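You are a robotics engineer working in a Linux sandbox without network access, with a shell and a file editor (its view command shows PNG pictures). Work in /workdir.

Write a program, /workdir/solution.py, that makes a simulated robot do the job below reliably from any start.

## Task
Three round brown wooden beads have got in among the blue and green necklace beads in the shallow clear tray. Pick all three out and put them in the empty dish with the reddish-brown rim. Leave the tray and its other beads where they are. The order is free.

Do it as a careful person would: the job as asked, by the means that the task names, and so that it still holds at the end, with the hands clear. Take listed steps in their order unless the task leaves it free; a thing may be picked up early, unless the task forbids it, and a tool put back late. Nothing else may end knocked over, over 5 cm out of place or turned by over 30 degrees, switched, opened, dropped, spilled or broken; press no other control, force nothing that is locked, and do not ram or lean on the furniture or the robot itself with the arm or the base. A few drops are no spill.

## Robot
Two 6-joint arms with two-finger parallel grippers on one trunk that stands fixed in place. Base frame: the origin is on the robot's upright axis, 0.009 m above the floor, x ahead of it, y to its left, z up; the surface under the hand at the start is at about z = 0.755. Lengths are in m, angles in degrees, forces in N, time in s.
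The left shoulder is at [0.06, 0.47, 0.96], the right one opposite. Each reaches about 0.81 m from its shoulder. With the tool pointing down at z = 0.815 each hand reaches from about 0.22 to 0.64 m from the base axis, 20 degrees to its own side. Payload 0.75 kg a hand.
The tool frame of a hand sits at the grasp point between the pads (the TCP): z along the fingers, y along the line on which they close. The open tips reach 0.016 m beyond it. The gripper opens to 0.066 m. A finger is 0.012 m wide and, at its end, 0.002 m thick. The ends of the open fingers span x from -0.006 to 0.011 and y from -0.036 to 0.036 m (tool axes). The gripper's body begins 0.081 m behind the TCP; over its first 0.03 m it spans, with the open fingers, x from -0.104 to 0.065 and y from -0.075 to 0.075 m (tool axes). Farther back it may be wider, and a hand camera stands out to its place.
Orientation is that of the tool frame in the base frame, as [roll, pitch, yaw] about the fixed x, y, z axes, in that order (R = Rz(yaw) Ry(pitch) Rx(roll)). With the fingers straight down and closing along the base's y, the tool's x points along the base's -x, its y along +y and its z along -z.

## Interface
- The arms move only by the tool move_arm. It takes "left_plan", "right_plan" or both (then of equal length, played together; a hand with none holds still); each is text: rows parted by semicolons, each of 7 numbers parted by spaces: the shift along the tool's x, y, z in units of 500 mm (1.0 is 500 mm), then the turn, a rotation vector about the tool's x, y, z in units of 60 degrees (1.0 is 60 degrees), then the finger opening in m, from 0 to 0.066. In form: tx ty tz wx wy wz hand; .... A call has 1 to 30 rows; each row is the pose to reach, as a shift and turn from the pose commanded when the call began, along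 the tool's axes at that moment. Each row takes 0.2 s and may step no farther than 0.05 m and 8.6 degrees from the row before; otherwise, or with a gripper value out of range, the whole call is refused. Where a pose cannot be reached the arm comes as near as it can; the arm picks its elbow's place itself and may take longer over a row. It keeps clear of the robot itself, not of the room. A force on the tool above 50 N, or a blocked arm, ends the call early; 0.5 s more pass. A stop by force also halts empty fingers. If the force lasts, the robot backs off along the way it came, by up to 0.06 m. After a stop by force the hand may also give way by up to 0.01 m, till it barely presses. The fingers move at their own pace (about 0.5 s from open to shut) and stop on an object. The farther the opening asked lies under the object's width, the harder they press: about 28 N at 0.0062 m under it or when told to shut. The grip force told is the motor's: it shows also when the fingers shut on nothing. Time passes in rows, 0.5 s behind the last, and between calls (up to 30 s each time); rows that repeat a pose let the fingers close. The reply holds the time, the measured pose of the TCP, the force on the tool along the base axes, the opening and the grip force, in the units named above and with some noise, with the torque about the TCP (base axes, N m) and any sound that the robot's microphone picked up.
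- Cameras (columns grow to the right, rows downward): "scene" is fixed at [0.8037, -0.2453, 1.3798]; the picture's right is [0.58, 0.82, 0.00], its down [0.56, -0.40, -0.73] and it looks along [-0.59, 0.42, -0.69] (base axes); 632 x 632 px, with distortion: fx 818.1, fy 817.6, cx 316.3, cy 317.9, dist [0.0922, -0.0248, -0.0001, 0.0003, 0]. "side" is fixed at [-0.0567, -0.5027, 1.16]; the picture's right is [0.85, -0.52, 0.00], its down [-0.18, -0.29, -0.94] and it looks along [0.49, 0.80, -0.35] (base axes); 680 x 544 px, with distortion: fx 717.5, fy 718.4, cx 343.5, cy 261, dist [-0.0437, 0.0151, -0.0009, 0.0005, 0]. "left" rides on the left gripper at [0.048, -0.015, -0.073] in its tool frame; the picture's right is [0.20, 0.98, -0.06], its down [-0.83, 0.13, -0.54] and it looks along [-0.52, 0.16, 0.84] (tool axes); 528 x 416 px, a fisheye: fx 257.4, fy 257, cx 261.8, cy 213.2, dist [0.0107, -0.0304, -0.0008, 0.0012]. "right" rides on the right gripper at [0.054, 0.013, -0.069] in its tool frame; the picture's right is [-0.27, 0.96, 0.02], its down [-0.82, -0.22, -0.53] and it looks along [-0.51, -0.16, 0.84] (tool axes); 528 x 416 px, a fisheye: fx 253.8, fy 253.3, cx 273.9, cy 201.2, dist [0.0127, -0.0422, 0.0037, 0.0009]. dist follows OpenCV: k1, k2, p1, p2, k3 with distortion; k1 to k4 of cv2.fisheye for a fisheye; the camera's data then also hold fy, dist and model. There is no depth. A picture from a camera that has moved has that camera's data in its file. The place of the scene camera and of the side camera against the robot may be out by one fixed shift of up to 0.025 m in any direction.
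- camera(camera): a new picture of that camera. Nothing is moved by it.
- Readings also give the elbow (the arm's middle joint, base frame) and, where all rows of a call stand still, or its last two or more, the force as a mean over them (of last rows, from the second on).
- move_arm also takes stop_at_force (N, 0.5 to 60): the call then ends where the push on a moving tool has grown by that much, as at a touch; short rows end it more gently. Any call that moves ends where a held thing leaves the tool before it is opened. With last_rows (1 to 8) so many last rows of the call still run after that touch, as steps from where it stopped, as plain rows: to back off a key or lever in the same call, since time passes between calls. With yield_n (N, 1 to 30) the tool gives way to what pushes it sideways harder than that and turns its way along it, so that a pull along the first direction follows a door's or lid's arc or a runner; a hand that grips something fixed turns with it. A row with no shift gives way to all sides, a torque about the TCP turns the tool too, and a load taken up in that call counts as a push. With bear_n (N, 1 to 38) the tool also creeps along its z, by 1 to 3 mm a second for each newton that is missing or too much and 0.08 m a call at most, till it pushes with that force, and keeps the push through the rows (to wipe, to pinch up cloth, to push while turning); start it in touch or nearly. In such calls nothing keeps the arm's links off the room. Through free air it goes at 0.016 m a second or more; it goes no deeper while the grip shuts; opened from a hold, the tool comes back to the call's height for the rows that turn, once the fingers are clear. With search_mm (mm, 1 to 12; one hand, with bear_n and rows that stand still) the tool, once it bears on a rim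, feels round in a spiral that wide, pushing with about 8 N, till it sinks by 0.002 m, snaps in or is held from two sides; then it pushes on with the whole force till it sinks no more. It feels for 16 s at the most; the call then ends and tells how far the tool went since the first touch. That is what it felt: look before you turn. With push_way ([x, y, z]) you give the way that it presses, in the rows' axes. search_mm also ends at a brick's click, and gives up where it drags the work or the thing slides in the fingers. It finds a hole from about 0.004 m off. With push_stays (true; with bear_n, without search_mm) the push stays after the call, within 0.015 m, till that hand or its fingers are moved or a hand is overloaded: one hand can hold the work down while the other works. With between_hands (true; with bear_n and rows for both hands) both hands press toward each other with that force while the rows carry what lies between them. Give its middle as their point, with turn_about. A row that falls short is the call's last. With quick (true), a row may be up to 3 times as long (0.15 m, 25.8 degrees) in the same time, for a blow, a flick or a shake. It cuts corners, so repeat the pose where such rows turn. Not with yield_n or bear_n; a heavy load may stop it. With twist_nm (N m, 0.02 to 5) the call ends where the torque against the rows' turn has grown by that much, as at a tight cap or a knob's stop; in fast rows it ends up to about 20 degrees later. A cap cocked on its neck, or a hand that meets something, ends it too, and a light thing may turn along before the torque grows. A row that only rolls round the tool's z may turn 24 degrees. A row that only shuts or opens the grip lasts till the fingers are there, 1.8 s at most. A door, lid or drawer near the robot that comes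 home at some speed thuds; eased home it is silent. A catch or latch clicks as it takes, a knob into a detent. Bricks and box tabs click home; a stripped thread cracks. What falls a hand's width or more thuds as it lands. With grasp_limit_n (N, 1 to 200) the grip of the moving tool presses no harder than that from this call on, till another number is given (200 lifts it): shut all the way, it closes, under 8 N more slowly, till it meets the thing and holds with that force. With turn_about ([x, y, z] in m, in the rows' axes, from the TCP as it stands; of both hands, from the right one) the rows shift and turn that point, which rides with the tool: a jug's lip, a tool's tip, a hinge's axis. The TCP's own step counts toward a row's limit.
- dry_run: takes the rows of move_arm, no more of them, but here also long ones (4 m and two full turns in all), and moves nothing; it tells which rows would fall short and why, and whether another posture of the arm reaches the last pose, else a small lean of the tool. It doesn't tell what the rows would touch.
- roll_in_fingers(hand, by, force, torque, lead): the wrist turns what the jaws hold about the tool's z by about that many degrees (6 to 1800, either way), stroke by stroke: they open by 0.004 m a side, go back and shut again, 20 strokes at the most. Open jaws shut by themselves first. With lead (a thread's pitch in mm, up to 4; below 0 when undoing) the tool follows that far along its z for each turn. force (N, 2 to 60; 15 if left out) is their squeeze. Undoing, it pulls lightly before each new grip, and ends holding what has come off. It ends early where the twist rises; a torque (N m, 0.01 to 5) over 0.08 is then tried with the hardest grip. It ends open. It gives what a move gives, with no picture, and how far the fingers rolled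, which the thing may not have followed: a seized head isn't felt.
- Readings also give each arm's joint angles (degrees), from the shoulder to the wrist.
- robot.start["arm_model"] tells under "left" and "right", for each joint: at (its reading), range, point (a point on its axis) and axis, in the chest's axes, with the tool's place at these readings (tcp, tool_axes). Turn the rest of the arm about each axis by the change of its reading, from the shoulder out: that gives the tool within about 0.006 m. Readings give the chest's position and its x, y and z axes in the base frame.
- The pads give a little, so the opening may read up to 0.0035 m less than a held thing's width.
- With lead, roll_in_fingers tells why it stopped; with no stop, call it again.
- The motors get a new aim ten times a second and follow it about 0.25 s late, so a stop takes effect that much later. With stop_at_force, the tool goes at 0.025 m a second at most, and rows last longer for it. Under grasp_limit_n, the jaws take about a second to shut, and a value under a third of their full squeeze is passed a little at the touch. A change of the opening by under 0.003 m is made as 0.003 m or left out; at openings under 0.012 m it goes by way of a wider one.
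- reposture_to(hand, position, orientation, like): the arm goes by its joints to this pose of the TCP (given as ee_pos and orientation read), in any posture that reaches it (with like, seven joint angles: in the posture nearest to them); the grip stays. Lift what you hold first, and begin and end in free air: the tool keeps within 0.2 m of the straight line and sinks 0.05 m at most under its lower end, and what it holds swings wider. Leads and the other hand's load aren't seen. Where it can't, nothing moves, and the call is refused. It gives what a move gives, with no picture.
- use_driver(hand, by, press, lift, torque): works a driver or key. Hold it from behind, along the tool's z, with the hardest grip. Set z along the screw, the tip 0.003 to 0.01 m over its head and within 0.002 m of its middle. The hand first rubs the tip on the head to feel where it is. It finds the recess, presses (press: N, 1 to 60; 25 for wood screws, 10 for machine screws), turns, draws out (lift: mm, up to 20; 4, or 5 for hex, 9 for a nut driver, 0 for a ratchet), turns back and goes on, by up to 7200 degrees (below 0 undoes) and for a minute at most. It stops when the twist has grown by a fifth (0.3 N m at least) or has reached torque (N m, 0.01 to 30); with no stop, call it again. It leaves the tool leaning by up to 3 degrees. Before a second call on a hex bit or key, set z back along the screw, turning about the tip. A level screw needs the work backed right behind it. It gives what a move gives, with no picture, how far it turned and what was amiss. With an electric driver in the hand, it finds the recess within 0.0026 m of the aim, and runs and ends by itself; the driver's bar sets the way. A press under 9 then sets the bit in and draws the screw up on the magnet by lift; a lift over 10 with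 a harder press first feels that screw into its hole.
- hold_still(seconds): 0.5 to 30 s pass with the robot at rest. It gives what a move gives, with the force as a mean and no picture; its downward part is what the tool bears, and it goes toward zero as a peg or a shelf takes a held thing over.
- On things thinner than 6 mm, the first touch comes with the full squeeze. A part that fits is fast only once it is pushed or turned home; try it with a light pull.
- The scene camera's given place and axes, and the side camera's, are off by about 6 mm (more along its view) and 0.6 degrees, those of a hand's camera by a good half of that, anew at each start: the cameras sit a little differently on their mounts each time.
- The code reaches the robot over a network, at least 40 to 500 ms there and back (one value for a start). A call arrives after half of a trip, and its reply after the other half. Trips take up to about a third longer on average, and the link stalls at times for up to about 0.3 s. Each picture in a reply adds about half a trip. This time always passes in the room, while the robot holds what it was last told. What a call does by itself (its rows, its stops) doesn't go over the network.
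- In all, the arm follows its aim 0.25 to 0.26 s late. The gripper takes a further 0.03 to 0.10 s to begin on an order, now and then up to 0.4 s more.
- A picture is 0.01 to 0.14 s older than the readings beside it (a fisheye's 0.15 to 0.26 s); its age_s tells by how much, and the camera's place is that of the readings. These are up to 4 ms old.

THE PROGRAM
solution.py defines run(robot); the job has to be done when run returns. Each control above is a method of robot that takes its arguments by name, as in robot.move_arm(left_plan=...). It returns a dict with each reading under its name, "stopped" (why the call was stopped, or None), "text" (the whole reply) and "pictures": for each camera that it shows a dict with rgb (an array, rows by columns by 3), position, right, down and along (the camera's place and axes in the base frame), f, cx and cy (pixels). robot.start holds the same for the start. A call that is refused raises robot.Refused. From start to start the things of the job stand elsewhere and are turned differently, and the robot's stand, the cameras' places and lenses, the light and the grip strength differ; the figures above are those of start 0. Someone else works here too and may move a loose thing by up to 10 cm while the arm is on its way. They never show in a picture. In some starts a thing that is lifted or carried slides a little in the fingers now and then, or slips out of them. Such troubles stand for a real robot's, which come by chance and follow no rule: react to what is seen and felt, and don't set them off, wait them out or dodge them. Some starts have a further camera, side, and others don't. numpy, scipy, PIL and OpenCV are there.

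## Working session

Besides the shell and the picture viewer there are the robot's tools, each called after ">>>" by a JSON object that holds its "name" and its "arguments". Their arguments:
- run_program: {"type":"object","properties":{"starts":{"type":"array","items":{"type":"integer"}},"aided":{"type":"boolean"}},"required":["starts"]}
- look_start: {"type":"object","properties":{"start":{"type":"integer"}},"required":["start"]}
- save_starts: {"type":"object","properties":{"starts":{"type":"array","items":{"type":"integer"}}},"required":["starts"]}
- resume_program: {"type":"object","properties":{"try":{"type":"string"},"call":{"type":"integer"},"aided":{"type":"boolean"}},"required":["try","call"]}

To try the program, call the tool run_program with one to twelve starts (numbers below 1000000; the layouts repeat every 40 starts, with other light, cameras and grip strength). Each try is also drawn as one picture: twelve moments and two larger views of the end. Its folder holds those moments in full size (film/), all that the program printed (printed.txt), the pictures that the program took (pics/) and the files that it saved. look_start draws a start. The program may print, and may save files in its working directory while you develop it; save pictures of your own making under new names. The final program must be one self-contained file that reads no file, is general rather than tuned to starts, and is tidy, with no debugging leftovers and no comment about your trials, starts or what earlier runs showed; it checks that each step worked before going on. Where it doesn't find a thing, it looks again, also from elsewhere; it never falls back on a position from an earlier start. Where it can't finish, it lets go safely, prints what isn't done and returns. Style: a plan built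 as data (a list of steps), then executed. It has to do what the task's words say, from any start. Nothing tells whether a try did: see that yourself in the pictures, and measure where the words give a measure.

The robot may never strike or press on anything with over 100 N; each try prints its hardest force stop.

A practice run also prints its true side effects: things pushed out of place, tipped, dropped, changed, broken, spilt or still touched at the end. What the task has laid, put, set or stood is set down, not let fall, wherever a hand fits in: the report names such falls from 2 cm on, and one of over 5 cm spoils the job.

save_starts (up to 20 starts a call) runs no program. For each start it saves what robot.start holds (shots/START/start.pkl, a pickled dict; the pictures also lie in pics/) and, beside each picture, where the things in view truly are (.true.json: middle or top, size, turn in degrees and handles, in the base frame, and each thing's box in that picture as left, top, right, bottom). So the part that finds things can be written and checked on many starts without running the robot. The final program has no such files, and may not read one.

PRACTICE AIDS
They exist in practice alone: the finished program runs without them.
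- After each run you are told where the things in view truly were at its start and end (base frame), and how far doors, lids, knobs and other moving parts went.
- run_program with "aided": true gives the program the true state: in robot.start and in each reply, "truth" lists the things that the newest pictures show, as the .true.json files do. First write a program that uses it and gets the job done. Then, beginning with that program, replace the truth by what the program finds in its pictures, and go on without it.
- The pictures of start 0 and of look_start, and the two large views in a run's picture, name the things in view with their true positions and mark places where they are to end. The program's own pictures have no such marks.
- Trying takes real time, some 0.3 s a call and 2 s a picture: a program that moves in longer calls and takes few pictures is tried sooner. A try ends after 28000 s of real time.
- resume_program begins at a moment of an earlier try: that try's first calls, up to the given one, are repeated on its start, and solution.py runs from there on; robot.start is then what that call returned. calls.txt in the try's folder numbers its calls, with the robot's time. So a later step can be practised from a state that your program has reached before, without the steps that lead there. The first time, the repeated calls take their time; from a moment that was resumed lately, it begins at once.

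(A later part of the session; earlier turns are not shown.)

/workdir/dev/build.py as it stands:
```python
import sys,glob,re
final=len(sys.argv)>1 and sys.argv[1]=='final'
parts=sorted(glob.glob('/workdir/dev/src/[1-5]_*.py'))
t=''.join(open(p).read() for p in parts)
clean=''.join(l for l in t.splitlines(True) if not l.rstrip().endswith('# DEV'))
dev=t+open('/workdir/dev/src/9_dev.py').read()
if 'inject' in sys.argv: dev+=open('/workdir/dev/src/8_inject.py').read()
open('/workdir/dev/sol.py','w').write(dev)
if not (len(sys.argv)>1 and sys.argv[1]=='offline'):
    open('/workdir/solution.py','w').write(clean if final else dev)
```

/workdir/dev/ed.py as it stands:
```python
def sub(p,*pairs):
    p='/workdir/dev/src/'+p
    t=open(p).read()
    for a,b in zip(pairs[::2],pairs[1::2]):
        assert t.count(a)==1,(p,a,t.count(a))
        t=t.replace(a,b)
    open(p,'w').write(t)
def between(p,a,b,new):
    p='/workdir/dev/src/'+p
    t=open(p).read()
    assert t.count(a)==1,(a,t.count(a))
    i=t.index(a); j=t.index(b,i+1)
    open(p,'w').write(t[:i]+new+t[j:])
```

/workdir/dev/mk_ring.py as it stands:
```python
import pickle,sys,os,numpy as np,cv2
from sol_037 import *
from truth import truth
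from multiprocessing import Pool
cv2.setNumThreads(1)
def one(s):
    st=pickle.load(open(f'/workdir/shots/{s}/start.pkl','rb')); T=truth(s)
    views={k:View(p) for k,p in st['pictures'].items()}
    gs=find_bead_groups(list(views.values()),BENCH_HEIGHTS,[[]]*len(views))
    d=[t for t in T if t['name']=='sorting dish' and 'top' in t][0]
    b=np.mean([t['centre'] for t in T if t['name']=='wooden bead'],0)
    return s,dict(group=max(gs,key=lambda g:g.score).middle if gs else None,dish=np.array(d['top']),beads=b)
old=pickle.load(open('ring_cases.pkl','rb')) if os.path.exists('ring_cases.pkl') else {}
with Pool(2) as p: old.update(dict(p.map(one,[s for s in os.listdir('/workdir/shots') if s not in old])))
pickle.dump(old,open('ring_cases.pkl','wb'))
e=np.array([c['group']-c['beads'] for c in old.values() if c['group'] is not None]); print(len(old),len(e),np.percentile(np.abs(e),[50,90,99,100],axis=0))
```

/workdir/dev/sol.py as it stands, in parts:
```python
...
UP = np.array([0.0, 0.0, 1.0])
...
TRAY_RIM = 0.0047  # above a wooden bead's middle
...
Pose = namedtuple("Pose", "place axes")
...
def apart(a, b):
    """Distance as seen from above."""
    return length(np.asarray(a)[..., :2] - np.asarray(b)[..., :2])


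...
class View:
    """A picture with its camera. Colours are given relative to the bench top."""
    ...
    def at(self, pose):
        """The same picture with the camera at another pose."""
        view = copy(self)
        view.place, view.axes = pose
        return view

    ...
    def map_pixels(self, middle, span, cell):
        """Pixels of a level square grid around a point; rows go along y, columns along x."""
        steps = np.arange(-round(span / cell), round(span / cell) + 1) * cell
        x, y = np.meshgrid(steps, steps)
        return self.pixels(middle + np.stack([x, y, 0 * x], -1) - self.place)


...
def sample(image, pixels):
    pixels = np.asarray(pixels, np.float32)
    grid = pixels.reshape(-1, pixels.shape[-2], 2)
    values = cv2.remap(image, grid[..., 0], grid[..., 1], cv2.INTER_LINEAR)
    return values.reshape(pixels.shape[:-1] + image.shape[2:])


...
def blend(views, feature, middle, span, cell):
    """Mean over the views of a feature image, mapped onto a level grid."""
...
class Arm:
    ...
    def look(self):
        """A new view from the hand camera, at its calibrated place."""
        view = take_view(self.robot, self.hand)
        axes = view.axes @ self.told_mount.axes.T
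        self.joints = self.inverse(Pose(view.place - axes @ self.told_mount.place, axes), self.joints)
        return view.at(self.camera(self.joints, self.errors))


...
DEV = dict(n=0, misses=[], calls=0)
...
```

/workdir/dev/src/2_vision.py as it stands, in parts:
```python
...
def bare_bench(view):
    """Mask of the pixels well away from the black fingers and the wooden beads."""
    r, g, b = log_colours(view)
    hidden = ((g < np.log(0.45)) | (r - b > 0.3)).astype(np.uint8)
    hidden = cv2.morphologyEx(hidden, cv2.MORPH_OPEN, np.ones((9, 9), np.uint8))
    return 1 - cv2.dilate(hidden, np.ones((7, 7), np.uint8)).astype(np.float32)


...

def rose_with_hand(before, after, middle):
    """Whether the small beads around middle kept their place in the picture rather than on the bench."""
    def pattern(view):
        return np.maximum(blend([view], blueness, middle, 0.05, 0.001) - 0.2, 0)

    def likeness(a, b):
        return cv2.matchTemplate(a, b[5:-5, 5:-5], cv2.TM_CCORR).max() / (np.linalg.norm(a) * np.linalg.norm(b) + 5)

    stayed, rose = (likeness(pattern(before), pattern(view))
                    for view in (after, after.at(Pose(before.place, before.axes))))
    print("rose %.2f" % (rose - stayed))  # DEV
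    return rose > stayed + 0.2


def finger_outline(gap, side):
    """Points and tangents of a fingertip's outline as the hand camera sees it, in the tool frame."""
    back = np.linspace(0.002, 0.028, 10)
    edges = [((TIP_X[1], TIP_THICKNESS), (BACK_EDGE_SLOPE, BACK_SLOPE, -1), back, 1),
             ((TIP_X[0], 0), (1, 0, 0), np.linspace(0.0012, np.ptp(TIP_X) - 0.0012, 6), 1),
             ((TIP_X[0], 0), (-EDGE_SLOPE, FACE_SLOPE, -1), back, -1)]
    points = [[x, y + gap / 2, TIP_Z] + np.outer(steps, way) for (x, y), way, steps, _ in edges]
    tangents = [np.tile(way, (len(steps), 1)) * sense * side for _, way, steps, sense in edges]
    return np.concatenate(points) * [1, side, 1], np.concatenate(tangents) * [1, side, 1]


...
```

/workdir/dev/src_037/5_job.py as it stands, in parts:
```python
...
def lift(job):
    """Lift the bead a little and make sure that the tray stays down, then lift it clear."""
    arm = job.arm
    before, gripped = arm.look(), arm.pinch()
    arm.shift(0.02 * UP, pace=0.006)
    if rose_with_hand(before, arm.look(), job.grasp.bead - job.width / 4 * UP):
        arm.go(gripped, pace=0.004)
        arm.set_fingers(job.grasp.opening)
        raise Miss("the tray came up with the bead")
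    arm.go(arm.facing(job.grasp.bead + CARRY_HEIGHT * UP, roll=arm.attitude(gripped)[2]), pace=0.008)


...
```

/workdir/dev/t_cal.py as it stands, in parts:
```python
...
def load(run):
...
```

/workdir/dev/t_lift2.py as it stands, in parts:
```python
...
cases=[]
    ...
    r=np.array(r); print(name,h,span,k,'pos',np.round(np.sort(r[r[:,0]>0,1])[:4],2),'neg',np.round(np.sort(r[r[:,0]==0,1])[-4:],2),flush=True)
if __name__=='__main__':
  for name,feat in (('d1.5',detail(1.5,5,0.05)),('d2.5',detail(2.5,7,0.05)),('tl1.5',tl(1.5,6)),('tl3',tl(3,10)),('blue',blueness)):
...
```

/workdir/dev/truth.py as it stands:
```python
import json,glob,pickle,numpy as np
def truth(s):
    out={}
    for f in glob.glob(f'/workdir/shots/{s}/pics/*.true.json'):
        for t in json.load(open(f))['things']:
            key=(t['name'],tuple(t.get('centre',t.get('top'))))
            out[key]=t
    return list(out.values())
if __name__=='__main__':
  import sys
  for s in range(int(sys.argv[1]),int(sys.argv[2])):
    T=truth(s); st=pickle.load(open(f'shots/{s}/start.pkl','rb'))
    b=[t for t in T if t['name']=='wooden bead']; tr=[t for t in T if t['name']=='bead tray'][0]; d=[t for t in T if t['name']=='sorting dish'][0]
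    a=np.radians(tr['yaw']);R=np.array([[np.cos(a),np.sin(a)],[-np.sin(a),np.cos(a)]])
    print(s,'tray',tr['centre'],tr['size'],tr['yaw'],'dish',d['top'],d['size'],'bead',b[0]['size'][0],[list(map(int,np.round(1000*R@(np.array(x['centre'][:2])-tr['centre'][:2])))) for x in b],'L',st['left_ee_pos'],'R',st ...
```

```bash
cd /workdir/dev; cat > t_lift4.py <<'E'
from t_lift2 import *
def trio(a,b,d,feat=blueness): return [blend([v],feat,d['bead']-d['width']/4*UP,0.05,0.001).astype(np.float32) for v in (a,b,b.at(Pose(a.place,a.axes)))]
def like(A,X,k=5,c=5): return cv2.matchTemplate(A,X[k:-k,k:-k],cv2.TM_CCORR).max()/(np.linalg.norm(A)*np.linalg.norm(X)+c)
if __name__=='__main__':
    r=[]
    for pos,a,b,d in cases:
        A,B,C=[np.maximum(x-0.2,0) for x in trio(a,b,d)]
        r.append((pos,like(A,B),like(A,C),(b.place-a.place)[2]*1e3))
    r=np.array(r); print(len(r),r[:,0].sum()); o=np.argsort(r[:,1]-r[:,2]); print(r[o[:16]].round(2))
    ims=[]
    for i in [i for i in o if not r[i,0]][:4]:
        pos,a,b,d=cases[i]; mid=d['bead']-d['width']/4*UP
        row=[np.clip(sample(v.rgb,v.map_pixels(mid,0.05,0.0004))*200,0,255).astype(np.uint8)[:,:,::-1] for v in (a,b,b.at(Pose(a.place,a.axes)))]
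        row+=[np.repeat(cv2.resize(np.clip((x-0.2)*500,0,255).astype(np.uint8),(251,251))[...,None],3,2) for x in trio(a,b,d)]
        ims.append(np.hstack(row))
    cv2.imwrite('lift_pat.png',np.vstack(ims))
E
python t_lift4.py
```

```text
83 11.0
[[ 1.    0.11  0.85 19.54]
 [ 1.    0.25  0.87 19.31]
 [ 1.    0.11  0.72 20.28]
 [ 1.    0.22  0.83 19.42]
 [ 1.    0.25  0.81 18.81]
 [ 1.    0.01  0.5  18.85]
 [ 1.    0.02  0.37 18.26]
 [ 1.    0.61  0.94 19.06]
 [ 1.    0.05  0.37 19.03]
 [ 1.    0.02  0.34 21.33]
 [ 1.    0.29  0.61 16.64]
 [ 0.    0.18  0.43 14.41]
 [ 0.    0.09  0.3  25.67]
 [ 0.    0.1   0.24 21.38]
 [ 0.    0.1   0.17 25.1 ]
 [ 0.    0.39  0.45 18.68]]
```

View /workdir/dev/lift_pat.png

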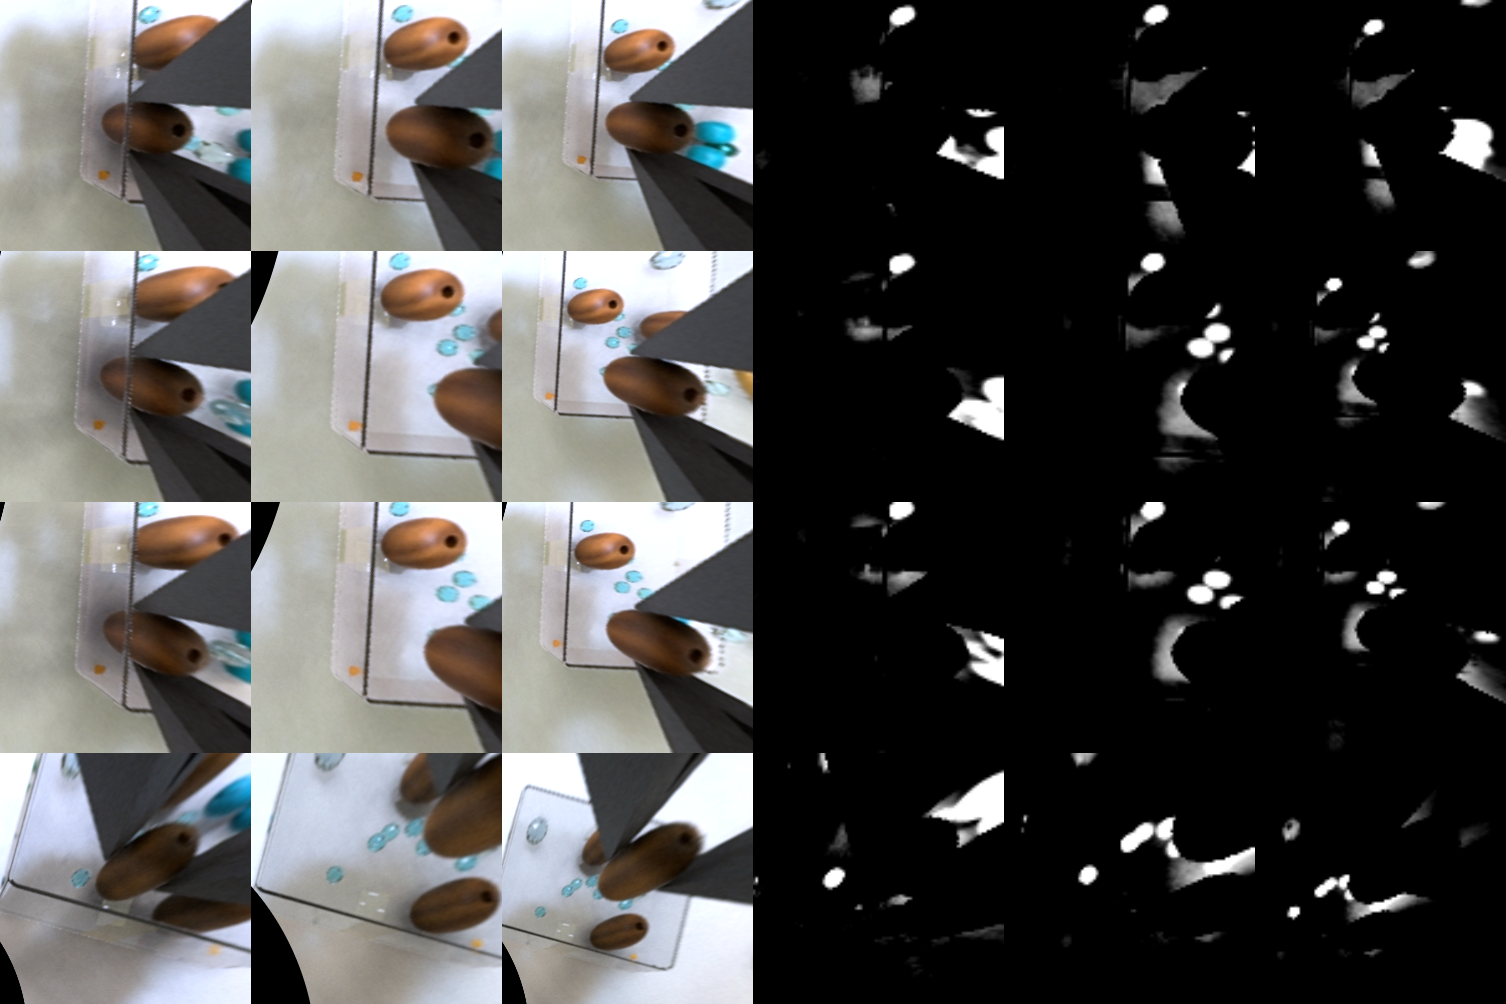

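```bash
cd /workdir/dev; cat > t_lift5.py <<'E'
from t_lift4 import *
def one(view): return np.ones(view.rgb.shape[:2],np.float32)
def dark(view):
    grey = np.log(cv2.GaussianBlur(view.rgb.mean(2), (0, 0), 0.6) + 0.05)
    return np.clip(cv2.morphologyEx(grey,cv2.MORPH_BLACKHAT,np.ones((7,7),np.uint8))/0.3,0,1)
P=[]
for pos,a,b,d in cases:
    vs=(a,b,b.at(Pose(a.place,a.axes)))
    m=lambda f,h,span=0.05:[blend([v],f,d['bead']+h*UP,span,0.001).astype(np.float32) for v in vs]
    h=-d['width']/4
    P.append((pos,dict(blue=(m(blueness,h),m(one,h)),line=(m(thin_lines,TRAY_RIM),m(one,TRAY_RIM)),dark=(m(dark,TRAY_RIM),m(one,TRAY_RIM)))))
pickle.dump(P,open('/tmp/P.pkl','wb'))
pos=np.array([p for p,_ in P]); S={}
for name in ('blue','line','dark'):
  for th in (0.2,0.3):
    for joint in (0,1):
      for k in (3,5):
        r=[]
        for _,D in P:
            ims,ms=D[name]; A,B,C=[np.maximum(x-th,0) for x in ims]; ma,mb,mc=[(x>0.4)|(joint==0) for x in ms]
            r.append(like(A*mc,C*ma,k)-like(A*mb,B*ma,k))
        r=np.array(r); S[name,th,joint,k]=r
        print(name,th,joint,k,'pos',np.sort(r[pos])[:4].round(2),'neg',np.sort(r[~pos])[-5:].round(2))
for n in ('line','dark'):
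  for k in (3,5):
    r=S['blue',0.2,1,k]+S[n,0.2,1,k]; print('sum',n,k,np.sort(r[pos])[:4].round(2),'neg',np.sort(r[~pos])[-5:].round(2))
E
python t_lift5.py
```

```text
blue 0.2 0 3 pos [0.32 0.33 0.36 0.39] neg [0.   0.05 0.05 0.07 0.13]
blue 0.2 0 5 pos [0.32 0.32 0.32 0.33] neg [0.07 0.07 0.14 0.21 0.25]
blue 0.2 1 3 pos [0.27 0.29 0.32 0.35] neg [-0.26 -0.18 -0.17 -0.05 -0.  ]
blue 0.2 1 5 pos [0.25 0.31 0.32 0.32] neg [-0.06 -0.05 -0.04 -0.    0.1 ]
blue 0.3 0 3 pos [0.3  0.31 0.35 0.38] neg [-0.    0.01  0.01  0.03  0.04]
blue 0.3 0 5 pos [0.3  0.31 0.31 0.32] neg [0.05 0.06 0.09 0.13 0.2 ]
blue 0.3 1 3 pos [0.29 0.3  0.31 0.34] neg [-0.25 -0.19 -0.16 -0.05  0.  ]
blue 0.3 1 5 pos [0.24 0.3  0.31 0.31] neg [-0.07 -0.04 -0.04  0.    0.08]
line 0.2 0 3 pos [0.05 0.07 0.15 0.38] neg [-0.01  0.03  0.03  0.04  0.08]
line 0.2 0 5 pos [0.04 0.06 0.13 0.34] neg [0.01 0.02 0.02 0.06 0.09]
line 0.2 1 3 pos [0.02 0.04 0.05 0.37] neg [-0.13 -0.13 -0.1  -0.05  0.04]
line 0.2 1 5 pos [0.01 0.04 0.04 0.35] neg [-0.07 -0.07 -0.05 -0.03 -0.01]
line 0.3 0 3 pos [0.05 0.05 0.13 0.35] neg [-0.03 -0.    0.02  0.03  0.04]
line 0.3 0 5 pos [0.03 0.04 0.12 0.32] neg [-0.01  0.01  0.01  0.03  0.05]
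line 0.3 1 3 pos [0.02 0.03 0.04 0.35] neg [-0.13 -0.1  -0.08 -0.06  0.04]
line 0.3 1 5 pos [0.01 0.03 0.04 0.34] neg [-0.07 -0.06 -0.06 -0.02 -0.02]
dark 0.2 0 3 pos [0.01 0.07 0.16 0.44] neg [0.02 0.04 0.09 0.13 0.19]
dark 0.2 0 5 pos [0.   0.04 0.14 0.39] neg [0.05 0.05 0.07 0.17 0.28]
dark 0.2 1 3 pos [-0.03  0.03  0.06  0.4 ] neg [-0.11 -0.07  0.03  0.08  0.09]
dark 0.2 1 5 pos [-0.04  0.04  0.04  0.33] neg [-0.02 -0.    0.07  0.11  0.21]
dark 0.3 0 3 pos [0.01 0.05 0.15 0.4 ] neg [0.02 0.03 0.09 0.11 0.16]
dark 0.3 0 5 pos [0.   0.03 0.14 0.36] neg [0.04 0.05 0.06 0.15 0.27]
dark 0.3 1 3 pos [-0.02  0.04  0.04  0.38] neg [-0.08 -0.07  0.02  0.07  0.08]
dark 0.3 1 5 pos [-0.03  0.03  0.04  0.32] neg [-0.01 -0.01  0.07  0.1   0.22]
sum line 3 [0.29 0.34 0.39 0.83] neg [-0.45 -0.44 -0.42 -0.37 -0.36]
sum line 5 [0.28 0.34 0.36 0.67] neg [-0.26 -0.26 -0.25 -0.24 -0.15]
sum dark 3 [0.24 0.35 0.38 0.82] neg [-0.51 -0.41 -0.38 -0.25 -0.18]
sum dark 5 [0.29 0.29 0.36 0.71] neg [-0.28 -0.25 -0.25 -0.22 -0.07]
```

```bash
cd /workdir/dev; grep -c "def likeness(views" src/2_vision.py; python - <<'E'
from ed import *
if 'def likeness(views' not in open('src/2_vision.py').read():
    between('2_vision.py','def rose_with_hand(','def finger_outline(','''def likeness(views, feature, middle):
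    """How well a feature matches in two views, where both show the level plane around middle."""
    grid = middle, 0.05, 0.001
    seen = np.prod([sample(bare_bench(view), view.map_pixels(*grid)) for view in views], axis=0)
    a, b = (seen * np.maximum(blend([view], feature, *grid) - 0.2, 0) for view in views)
    return cv2.matchTemplate(a, b[3:-3, 3:-3], cv2.TM_CCORR).max() / (np.linalg.norm(a) * np.linalg.norm(b) + 5)


def rose_with_hand(before, after, bead, width):
    """Whether the rim and the small beads around a bead kept their place in the picture rather than on the bench."""
    marks = [(thin_lines, bead + TRAY_RIM * UP), (blueness, bead - width / 4 * UP)]
    stayed, rose = (sum(likeness([before, view], *mark) for mark in marks)
                    for view in (after, after.at(Pose(before.place, before.axes))))
    print("rose %.2f" % (rose - stayed))  # DEV
    return rose > stayed + 0.1


''')
    sub('5_job.py','rose_with_hand(before, arm.look(), job.grasp.bead - job.width / 4 * UP)','rose_with_hand(before, arm.look(), job.grasp.bead, job.width)')
E
python build.py; python - <<'E'
from t_lift2 import *
import io,contextlib
r=[]
for pos,a,b,d in cases:
    o=io.StringIO()
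    with contextlib.redirect_stdout(o): x=rose_with_hand(a,b,d['bead'],d['width'])
    r.append((pos,x,float(o.getvalue().split()[1])))
r=np.array(r); print('errors',(r[:,0]!=r[:,1]).sum(),'of',len(r),np.sort(r[r[:,0]>0,2])[:4],np.sort(r[r[:,0]==0,2])[-4:])
E
cat src/8_inject.py
```

```text
0
errors 0 of 83 [0.31 0.34 0.38 0.83] [-0.44 -0.44 -0.38 -0.37]

# ---- injection: grasps that take the wall too
real_choose = choose_grasp


def pinch_grasp(arm, bead, width, walls, neighbours):
    attitudes = np.mgrid[-28:57:4, -30:31:6, -120:121:10].reshape(3, -1).T * DEG
    axes = arm.axes(bead, attitudes)
    room = arm.hand_room(bead, axes, bead[2])
    awk = attitudes ** 2 @ (0.35, 0.35, 0.015) + axes[:, 2, 1] ** 2 + risk(room / 8)
    able = np.isfinite(arm.strain(bead, axes) + arm.strain(bead - RUN_UP * axes[..., 2], axes)) & (room > 0)
    awk, axes = awk[able], axes[able]
    near = walls[apart(walls, bead).argmin(), :3]
    way = unit((near - bead) * [1, 1, 0])
    opening = 2 * (apart(near, bead) + 0.004)
    places = bead + 0 * axes[:, 0]
    costs = awk + np.maximum(arm.strain(places, axes), arm.strain(places - RUN_UP * axes[..., 2], axes)) + 200 * opening
    costs += 5 * (1 - np.abs(axes[:, :, 1] @ way)) + risk(finger_room(places, axes, (opening, opening), walls))
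    for g in neighbours:
        costs += risk(finger_room(places, axes, (width, opening), g))
    return Grasp(costs.min(), bead, axes[costs.argmin()], np.zeros(3), opening)


def choose_grasp(job):
    was = DEV.get("pinch")
    DEV["pinch"] = False
    real_choose(job)
    if was:
        return
    bead = job.grasp.bead
    g = pinch_grasp(job.arm, bead, job.width, job.walls, [job.small_beads, balls([b for b in job.beads if length(b - bead) > 1e-6], job.width / 2)])
    if g.opening < job.width + 0.019:
        job.tried.pop()
        job.grasp, DEV["pinch"] = g, True
        print("PINCH", g.opening)
```

>>> {"name": "save_starts", "arguments": {"starts": [410000,410041,410082,410123,410164,410205,410246,410288,410329,410370,410411,410452,410493,410534,410575,410616,410657,410698,410739,410780]}}

```text
shots/410000: start.pkl, pics/000_scene.true.json, pics/000_right.true.json, pics/000_left.true.json, pics/000_side.true.json
shots/410041: start.pkl, pics/000_scene.true.json, pics/000_right.true.json, pics/000_left.true.json, pics/000_side.true.json
shots/410082: start.pkl, pics/000_scene.true.json, pics/000_right.true.json, pics/000_left.true.json, pics/000_side.true.json
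shots/410123: start.pkl, pics/000_scene.true.json, pics/000_right.true.json, pics/000_left.true.json, pics/000_side.true.json
shots/410164: start.pkl, pics/000_scene.true.json, pics/000_right.true.json, pics/000_left.true.json, pics/000_side.true.json
shots/410205: start.pkl, pics/000_scene.true.json, pics/000_right.true.json, pics/000_left.true.json, pics/000_side.true.json
shots/410246: start.pkl, pics/000_scene.true.json, pics/000_right.true.json, pics/000_left.true.json, pics/000_side.true.json
shots/410288: start.pkl, pics/000_scene.true.json, pics/000_right.true.json, pics/000_left.true.json, pics/000_side.true.json
shots/410329: start.pkl, pics/000_scene.true.json, pics/000_right.true.json, pics/000_left.true.json, pics/000_side.true.json
shots/410370: start.pkl, pics/000_scene.true.json, pics/000_right.true.json, pics/000_left.true.json, pics/000_side.true.json
shots/410411: start.pkl, pics/000_scene.true.json, pics/000_right.true.json, pics/000_left.true.json, pics/000_side.true.json
shots/410452: start.pkl, pics/000_scene.true.json, pics/000_right.true.json, pics/000_left.true.json, pics/000_side.true.json
shots/410493: start.pkl, pics/000_scene.true.json, pics/000_right.true.json, pics/000_left.true.json, pics/000_side.true.json
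shots/410534: start.pkl, pics/000_scene.true.json, pics/000_right.true.json, pics/000_left.true.json, pics/000_side.true.json
shots/410575: start.pkl, pics/000_scene.true.json, pics/000_right.true.json, pics/000_left.true.json, pics/000_side.true.json
shots/410616: start.pkl, pics/000_scene.true.json, pics/000_right.true.json, pics/000_left.true.json, pics/000_side.true.json
shots/410657: start.pkl, pics/000_scene.true.json, pics/000_right.true.json, pics/000_left.true.json, pics/000_side.true.json
shots/410698: start.pkl, pics/000_scene.true.json, pics/000_right.true.json, pics/000_left.true.json, pics/000_side.true.json
shots/410739: start.pkl, pics/000_scene.true.json, pics/000_right.true.json, pics/000_left.true.json, pics/000_side.true.json
shots/410780: start.pkl, pics/000_scene.true.json, pics/000_right.true.json, pics/000_left.true.json, pics/000_side.true.json
```

>>> {"name": "save_starts", "arguments": {"starts": [410821,410862,410903,410944,410985,411026,411067,411108,411149,411190,411231,411272,411313,411354,411395,411436,411477,411518,411559,411604]}}

```text
shots/410821: start.pkl, pics/000_scene.true.json, pics/000_right.true.json, pics/000_left.true.json, pics/000_side.true.json
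shots/410862: start.pkl, pics/000_scene.true.json, pics/000_right.true.json, pics/000_left.true.json, pics/000_side.true.json
shots/410903: start.pkl, pics/000_scene.true.json, pics/000_right.true.json, pics/000_left.true.json, pics/000_side.true.json
shots/410944: start.pkl, pics/000_scene.true.json, pics/000_right.true.json, pics/000_left.true.json, pics/000_side.true.json
shots/410985: start.pkl, pics/000_scene.true.json, pics/000_right.true.json, pics/000_left.true.json, pics/000_side.true.json
shots/411026: start.pkl, pics/000_scene.true.json, pics/000_right.true.json, pics/000_left.true.json, pics/000_side.true.json
shots/411067: start.pkl, pics/000_scene.true.json, pics/000_right.true.json, pics/000_left.true.json, pics/000_side.true.json
shots/411108: start.pkl, pics/000_scene.true.json, pics/000_right.true.json, pics/000_left.true.json, pics/000_side.true.json
shots/411149: start.pkl, pics/000_scene.true.json, pics/000_right.true.json, pics/000_left.true.json, pics/000_side.true.json
shots/411190: start.pkl, pics/000_scene.true.json, pics/000_right.true.json, pics/000_left.true.json, pics/000_side.true.json
shots/411231: start.pkl, pics/000_scene.true.json, pics/000_right.true.json, pics/000_left.true.json, pics/000_side.true.json
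shots/411272: start.pkl, pics/000_scene.true.json, pics/000_right.true.json, pics/000_left.true.json, pics/000_side.true.json
shots/411313: start.pkl, pics/000_scene.true.json, pics/000_right.true.json, pics/000_left.true.json, pics/000_side.true.json
shots/411354: start.pkl, pics/000_scene.true.json, pics/000_right.true.json, pics/000_left.true.json, pics/000_side.true.json
shots/411395: start.pkl, pics/000_scene.true.json, pics/000_right.true.json, pics/000_left.true.json, pics/000_side.true.json
shots/411436: start.pkl, pics/000_scene.true.json, pics/000_right.true.json, pics/000_left.true.json, pics/000_side.true.json
shots/411477: start.pkl, pics/000_scene.true.json, pics/000_right.true.json, pics/000_left.true.json, pics/000_side.true.json
shots/411518: start.pkl, pics/000_scene.true.json, pics/000_right.true.json, pics/000_left.true.json, pics/000_side.true.json
shots/411559: start.pkl, pics/000_scene.true.json, pics/000_right.true.json, pics/000_left.true.json, pics/000_side.true.json
shots/411604: start.pkl, pics/000_scene.true.json, pics/000_right.true.json, pics/000_left.true.json, pics/000_side.true.json
```

```bash
cd /workdir/dev; python mk_ring.py; cat > t_light.py <<'E'
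import pickle,glob,re
from sol import *
C=pickle.load(open('ring_cases.pkl','rb')); M={}
ran={re.search(r'start(\d+)',d)[1] for d in glob.glob('/workdir/runs/*_start*')}
for s,c in C.items():
    st=pickle.load(open(f'/workdir/shots/{s}/start.pkl','rb'))
    sh={'left':np.array([.06,.47]),'right':np.array([.06,-.47])}
    hand=min(sh,key=lambda h:max(apart(c['beads'],sh[h])+.03,apart(c['dish'],sh[h])-.01))
    p=st['pictures'][hand]; v=View(p); raw=p['rgb'].astype(np.float32); m={}
    sc=View(st['pictures']['scene'])
    for n,pl in (('tray',c['beads']),('dish',c['dish'])):
        x=np.median(sample(sc.rgb,sc.map_pixels(pl,0.08,0.004)).reshape(-1,3),0)+1e-3
        m[n+'_rb']=np.log(x[0]/x[2]); m[n+'_rg']=np.log(x[0]/x[1]); m[n+'_lum']=x.mean()
    g=raw.mean(2); lit=g>0.5*np.percentile(g,95)
    m['bright']=np.median(g[lit]); m['sat']=(raw.max(2)>252)[lit].mean()
    m['noise']=np.median(np.abs(raw-cv2.GaussianBlur(raw,(0,0),2))[lit])/m['bright']*100
    gr=np.hypot(*np.gradient(g)); m['sharp']=np.percentile(gr,99.7)/m['bright']
    b=np.median(raw[lit],0); m['cast']=np.log(b[0]/b[2])
    M[s]=m
for k in next(iter(M.values())):
    o=sorted(M,key=lambda s:M[s][k]); f=lambda s:f"{s}{'*' if s in ran else ''}:{M[s][k]:.2f}"
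    print(k,'med %.2f'%M[o[len(o)//2]][k],'| low',*map(f,o[:4]),'| high',*map(f,o[-4:]))
E
python t_light.py
```

```text
192 192 [[0.0038 0.0043 0.015 ]
 [0.0111 0.0119 0.021 ]
 [0.0196 0.0167 0.0243]
 [0.0202 0.0215 0.031 ]]
tray_rb med -0.06 | low 411108:-0.17 38*:-0.15 410370:-0.15 411559:-0.15 | high 411272:0.01 32*:0.02 114632:0.03 62*:0.07
tray_rg med -0.02 | low 38*:-0.08 13*:-0.07 23*:-0.07 410370:-0.06 | high 333333*:0.00 47*:0.02 255666:0.03 62*:0.04
tray_lum med 1.07 | low 62*:0.82 114632:0.83 475355:0.89 35*:0.89 | high 410657:1.28 57*:1.33 255666:1.35 314159*:1.35
dish_rb med -0.03 | low 410411:-0.15 47*:-0.13 4*:-0.13 411559:-0.13 | high 35*:0.08 186580:0.09 410821:0.10 16:0.13
dish_rg med -0.00 | low 410411:-0.09 411395:-0.05 627661:-0.05 23*:-0.05 | high 61*:0.05 16:0.05 47*:0.05 186580:0.05
dish_lum med 1.02 | low 23*:0.32 35*:0.33 410821:0.63 16:0.67 | high 47*:1.23 333333*:1.23 773561:1.25 15:1.30
bright med 176.67 | low 68012*:120.67 8*:126.67 2*:135.67 27183*:137.67 | high 959219:239.00 27*:239.00 411190:250.00 410411:254.33
sat med 0.00 | low 517281*:0.00 75*:0.00 56*:0.00 1009*:0.00 | high 411190:0.57 410739:0.62 400207:0.68 410411:0.81
noise med 0.64 | low 410411:0.13 400207:0.25 400087:0.25 959219:0.27 | high 627661:1.30 55*:1.31 114632:1.33 77*:1.34
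sharp med 0.37 | low 475355:0.25 835802:0.26 419825:0.26 99*:0.27 | high 640596:0.55 452204*:0.55 38*:0.56 604394:0.57
cast med 0.18 | low 811111:0.00 410411:0.00 452204*:0.02 410082:0.03 | high 47295:0.32 400327*:0.33 349616:0.34 411395:0.39
```

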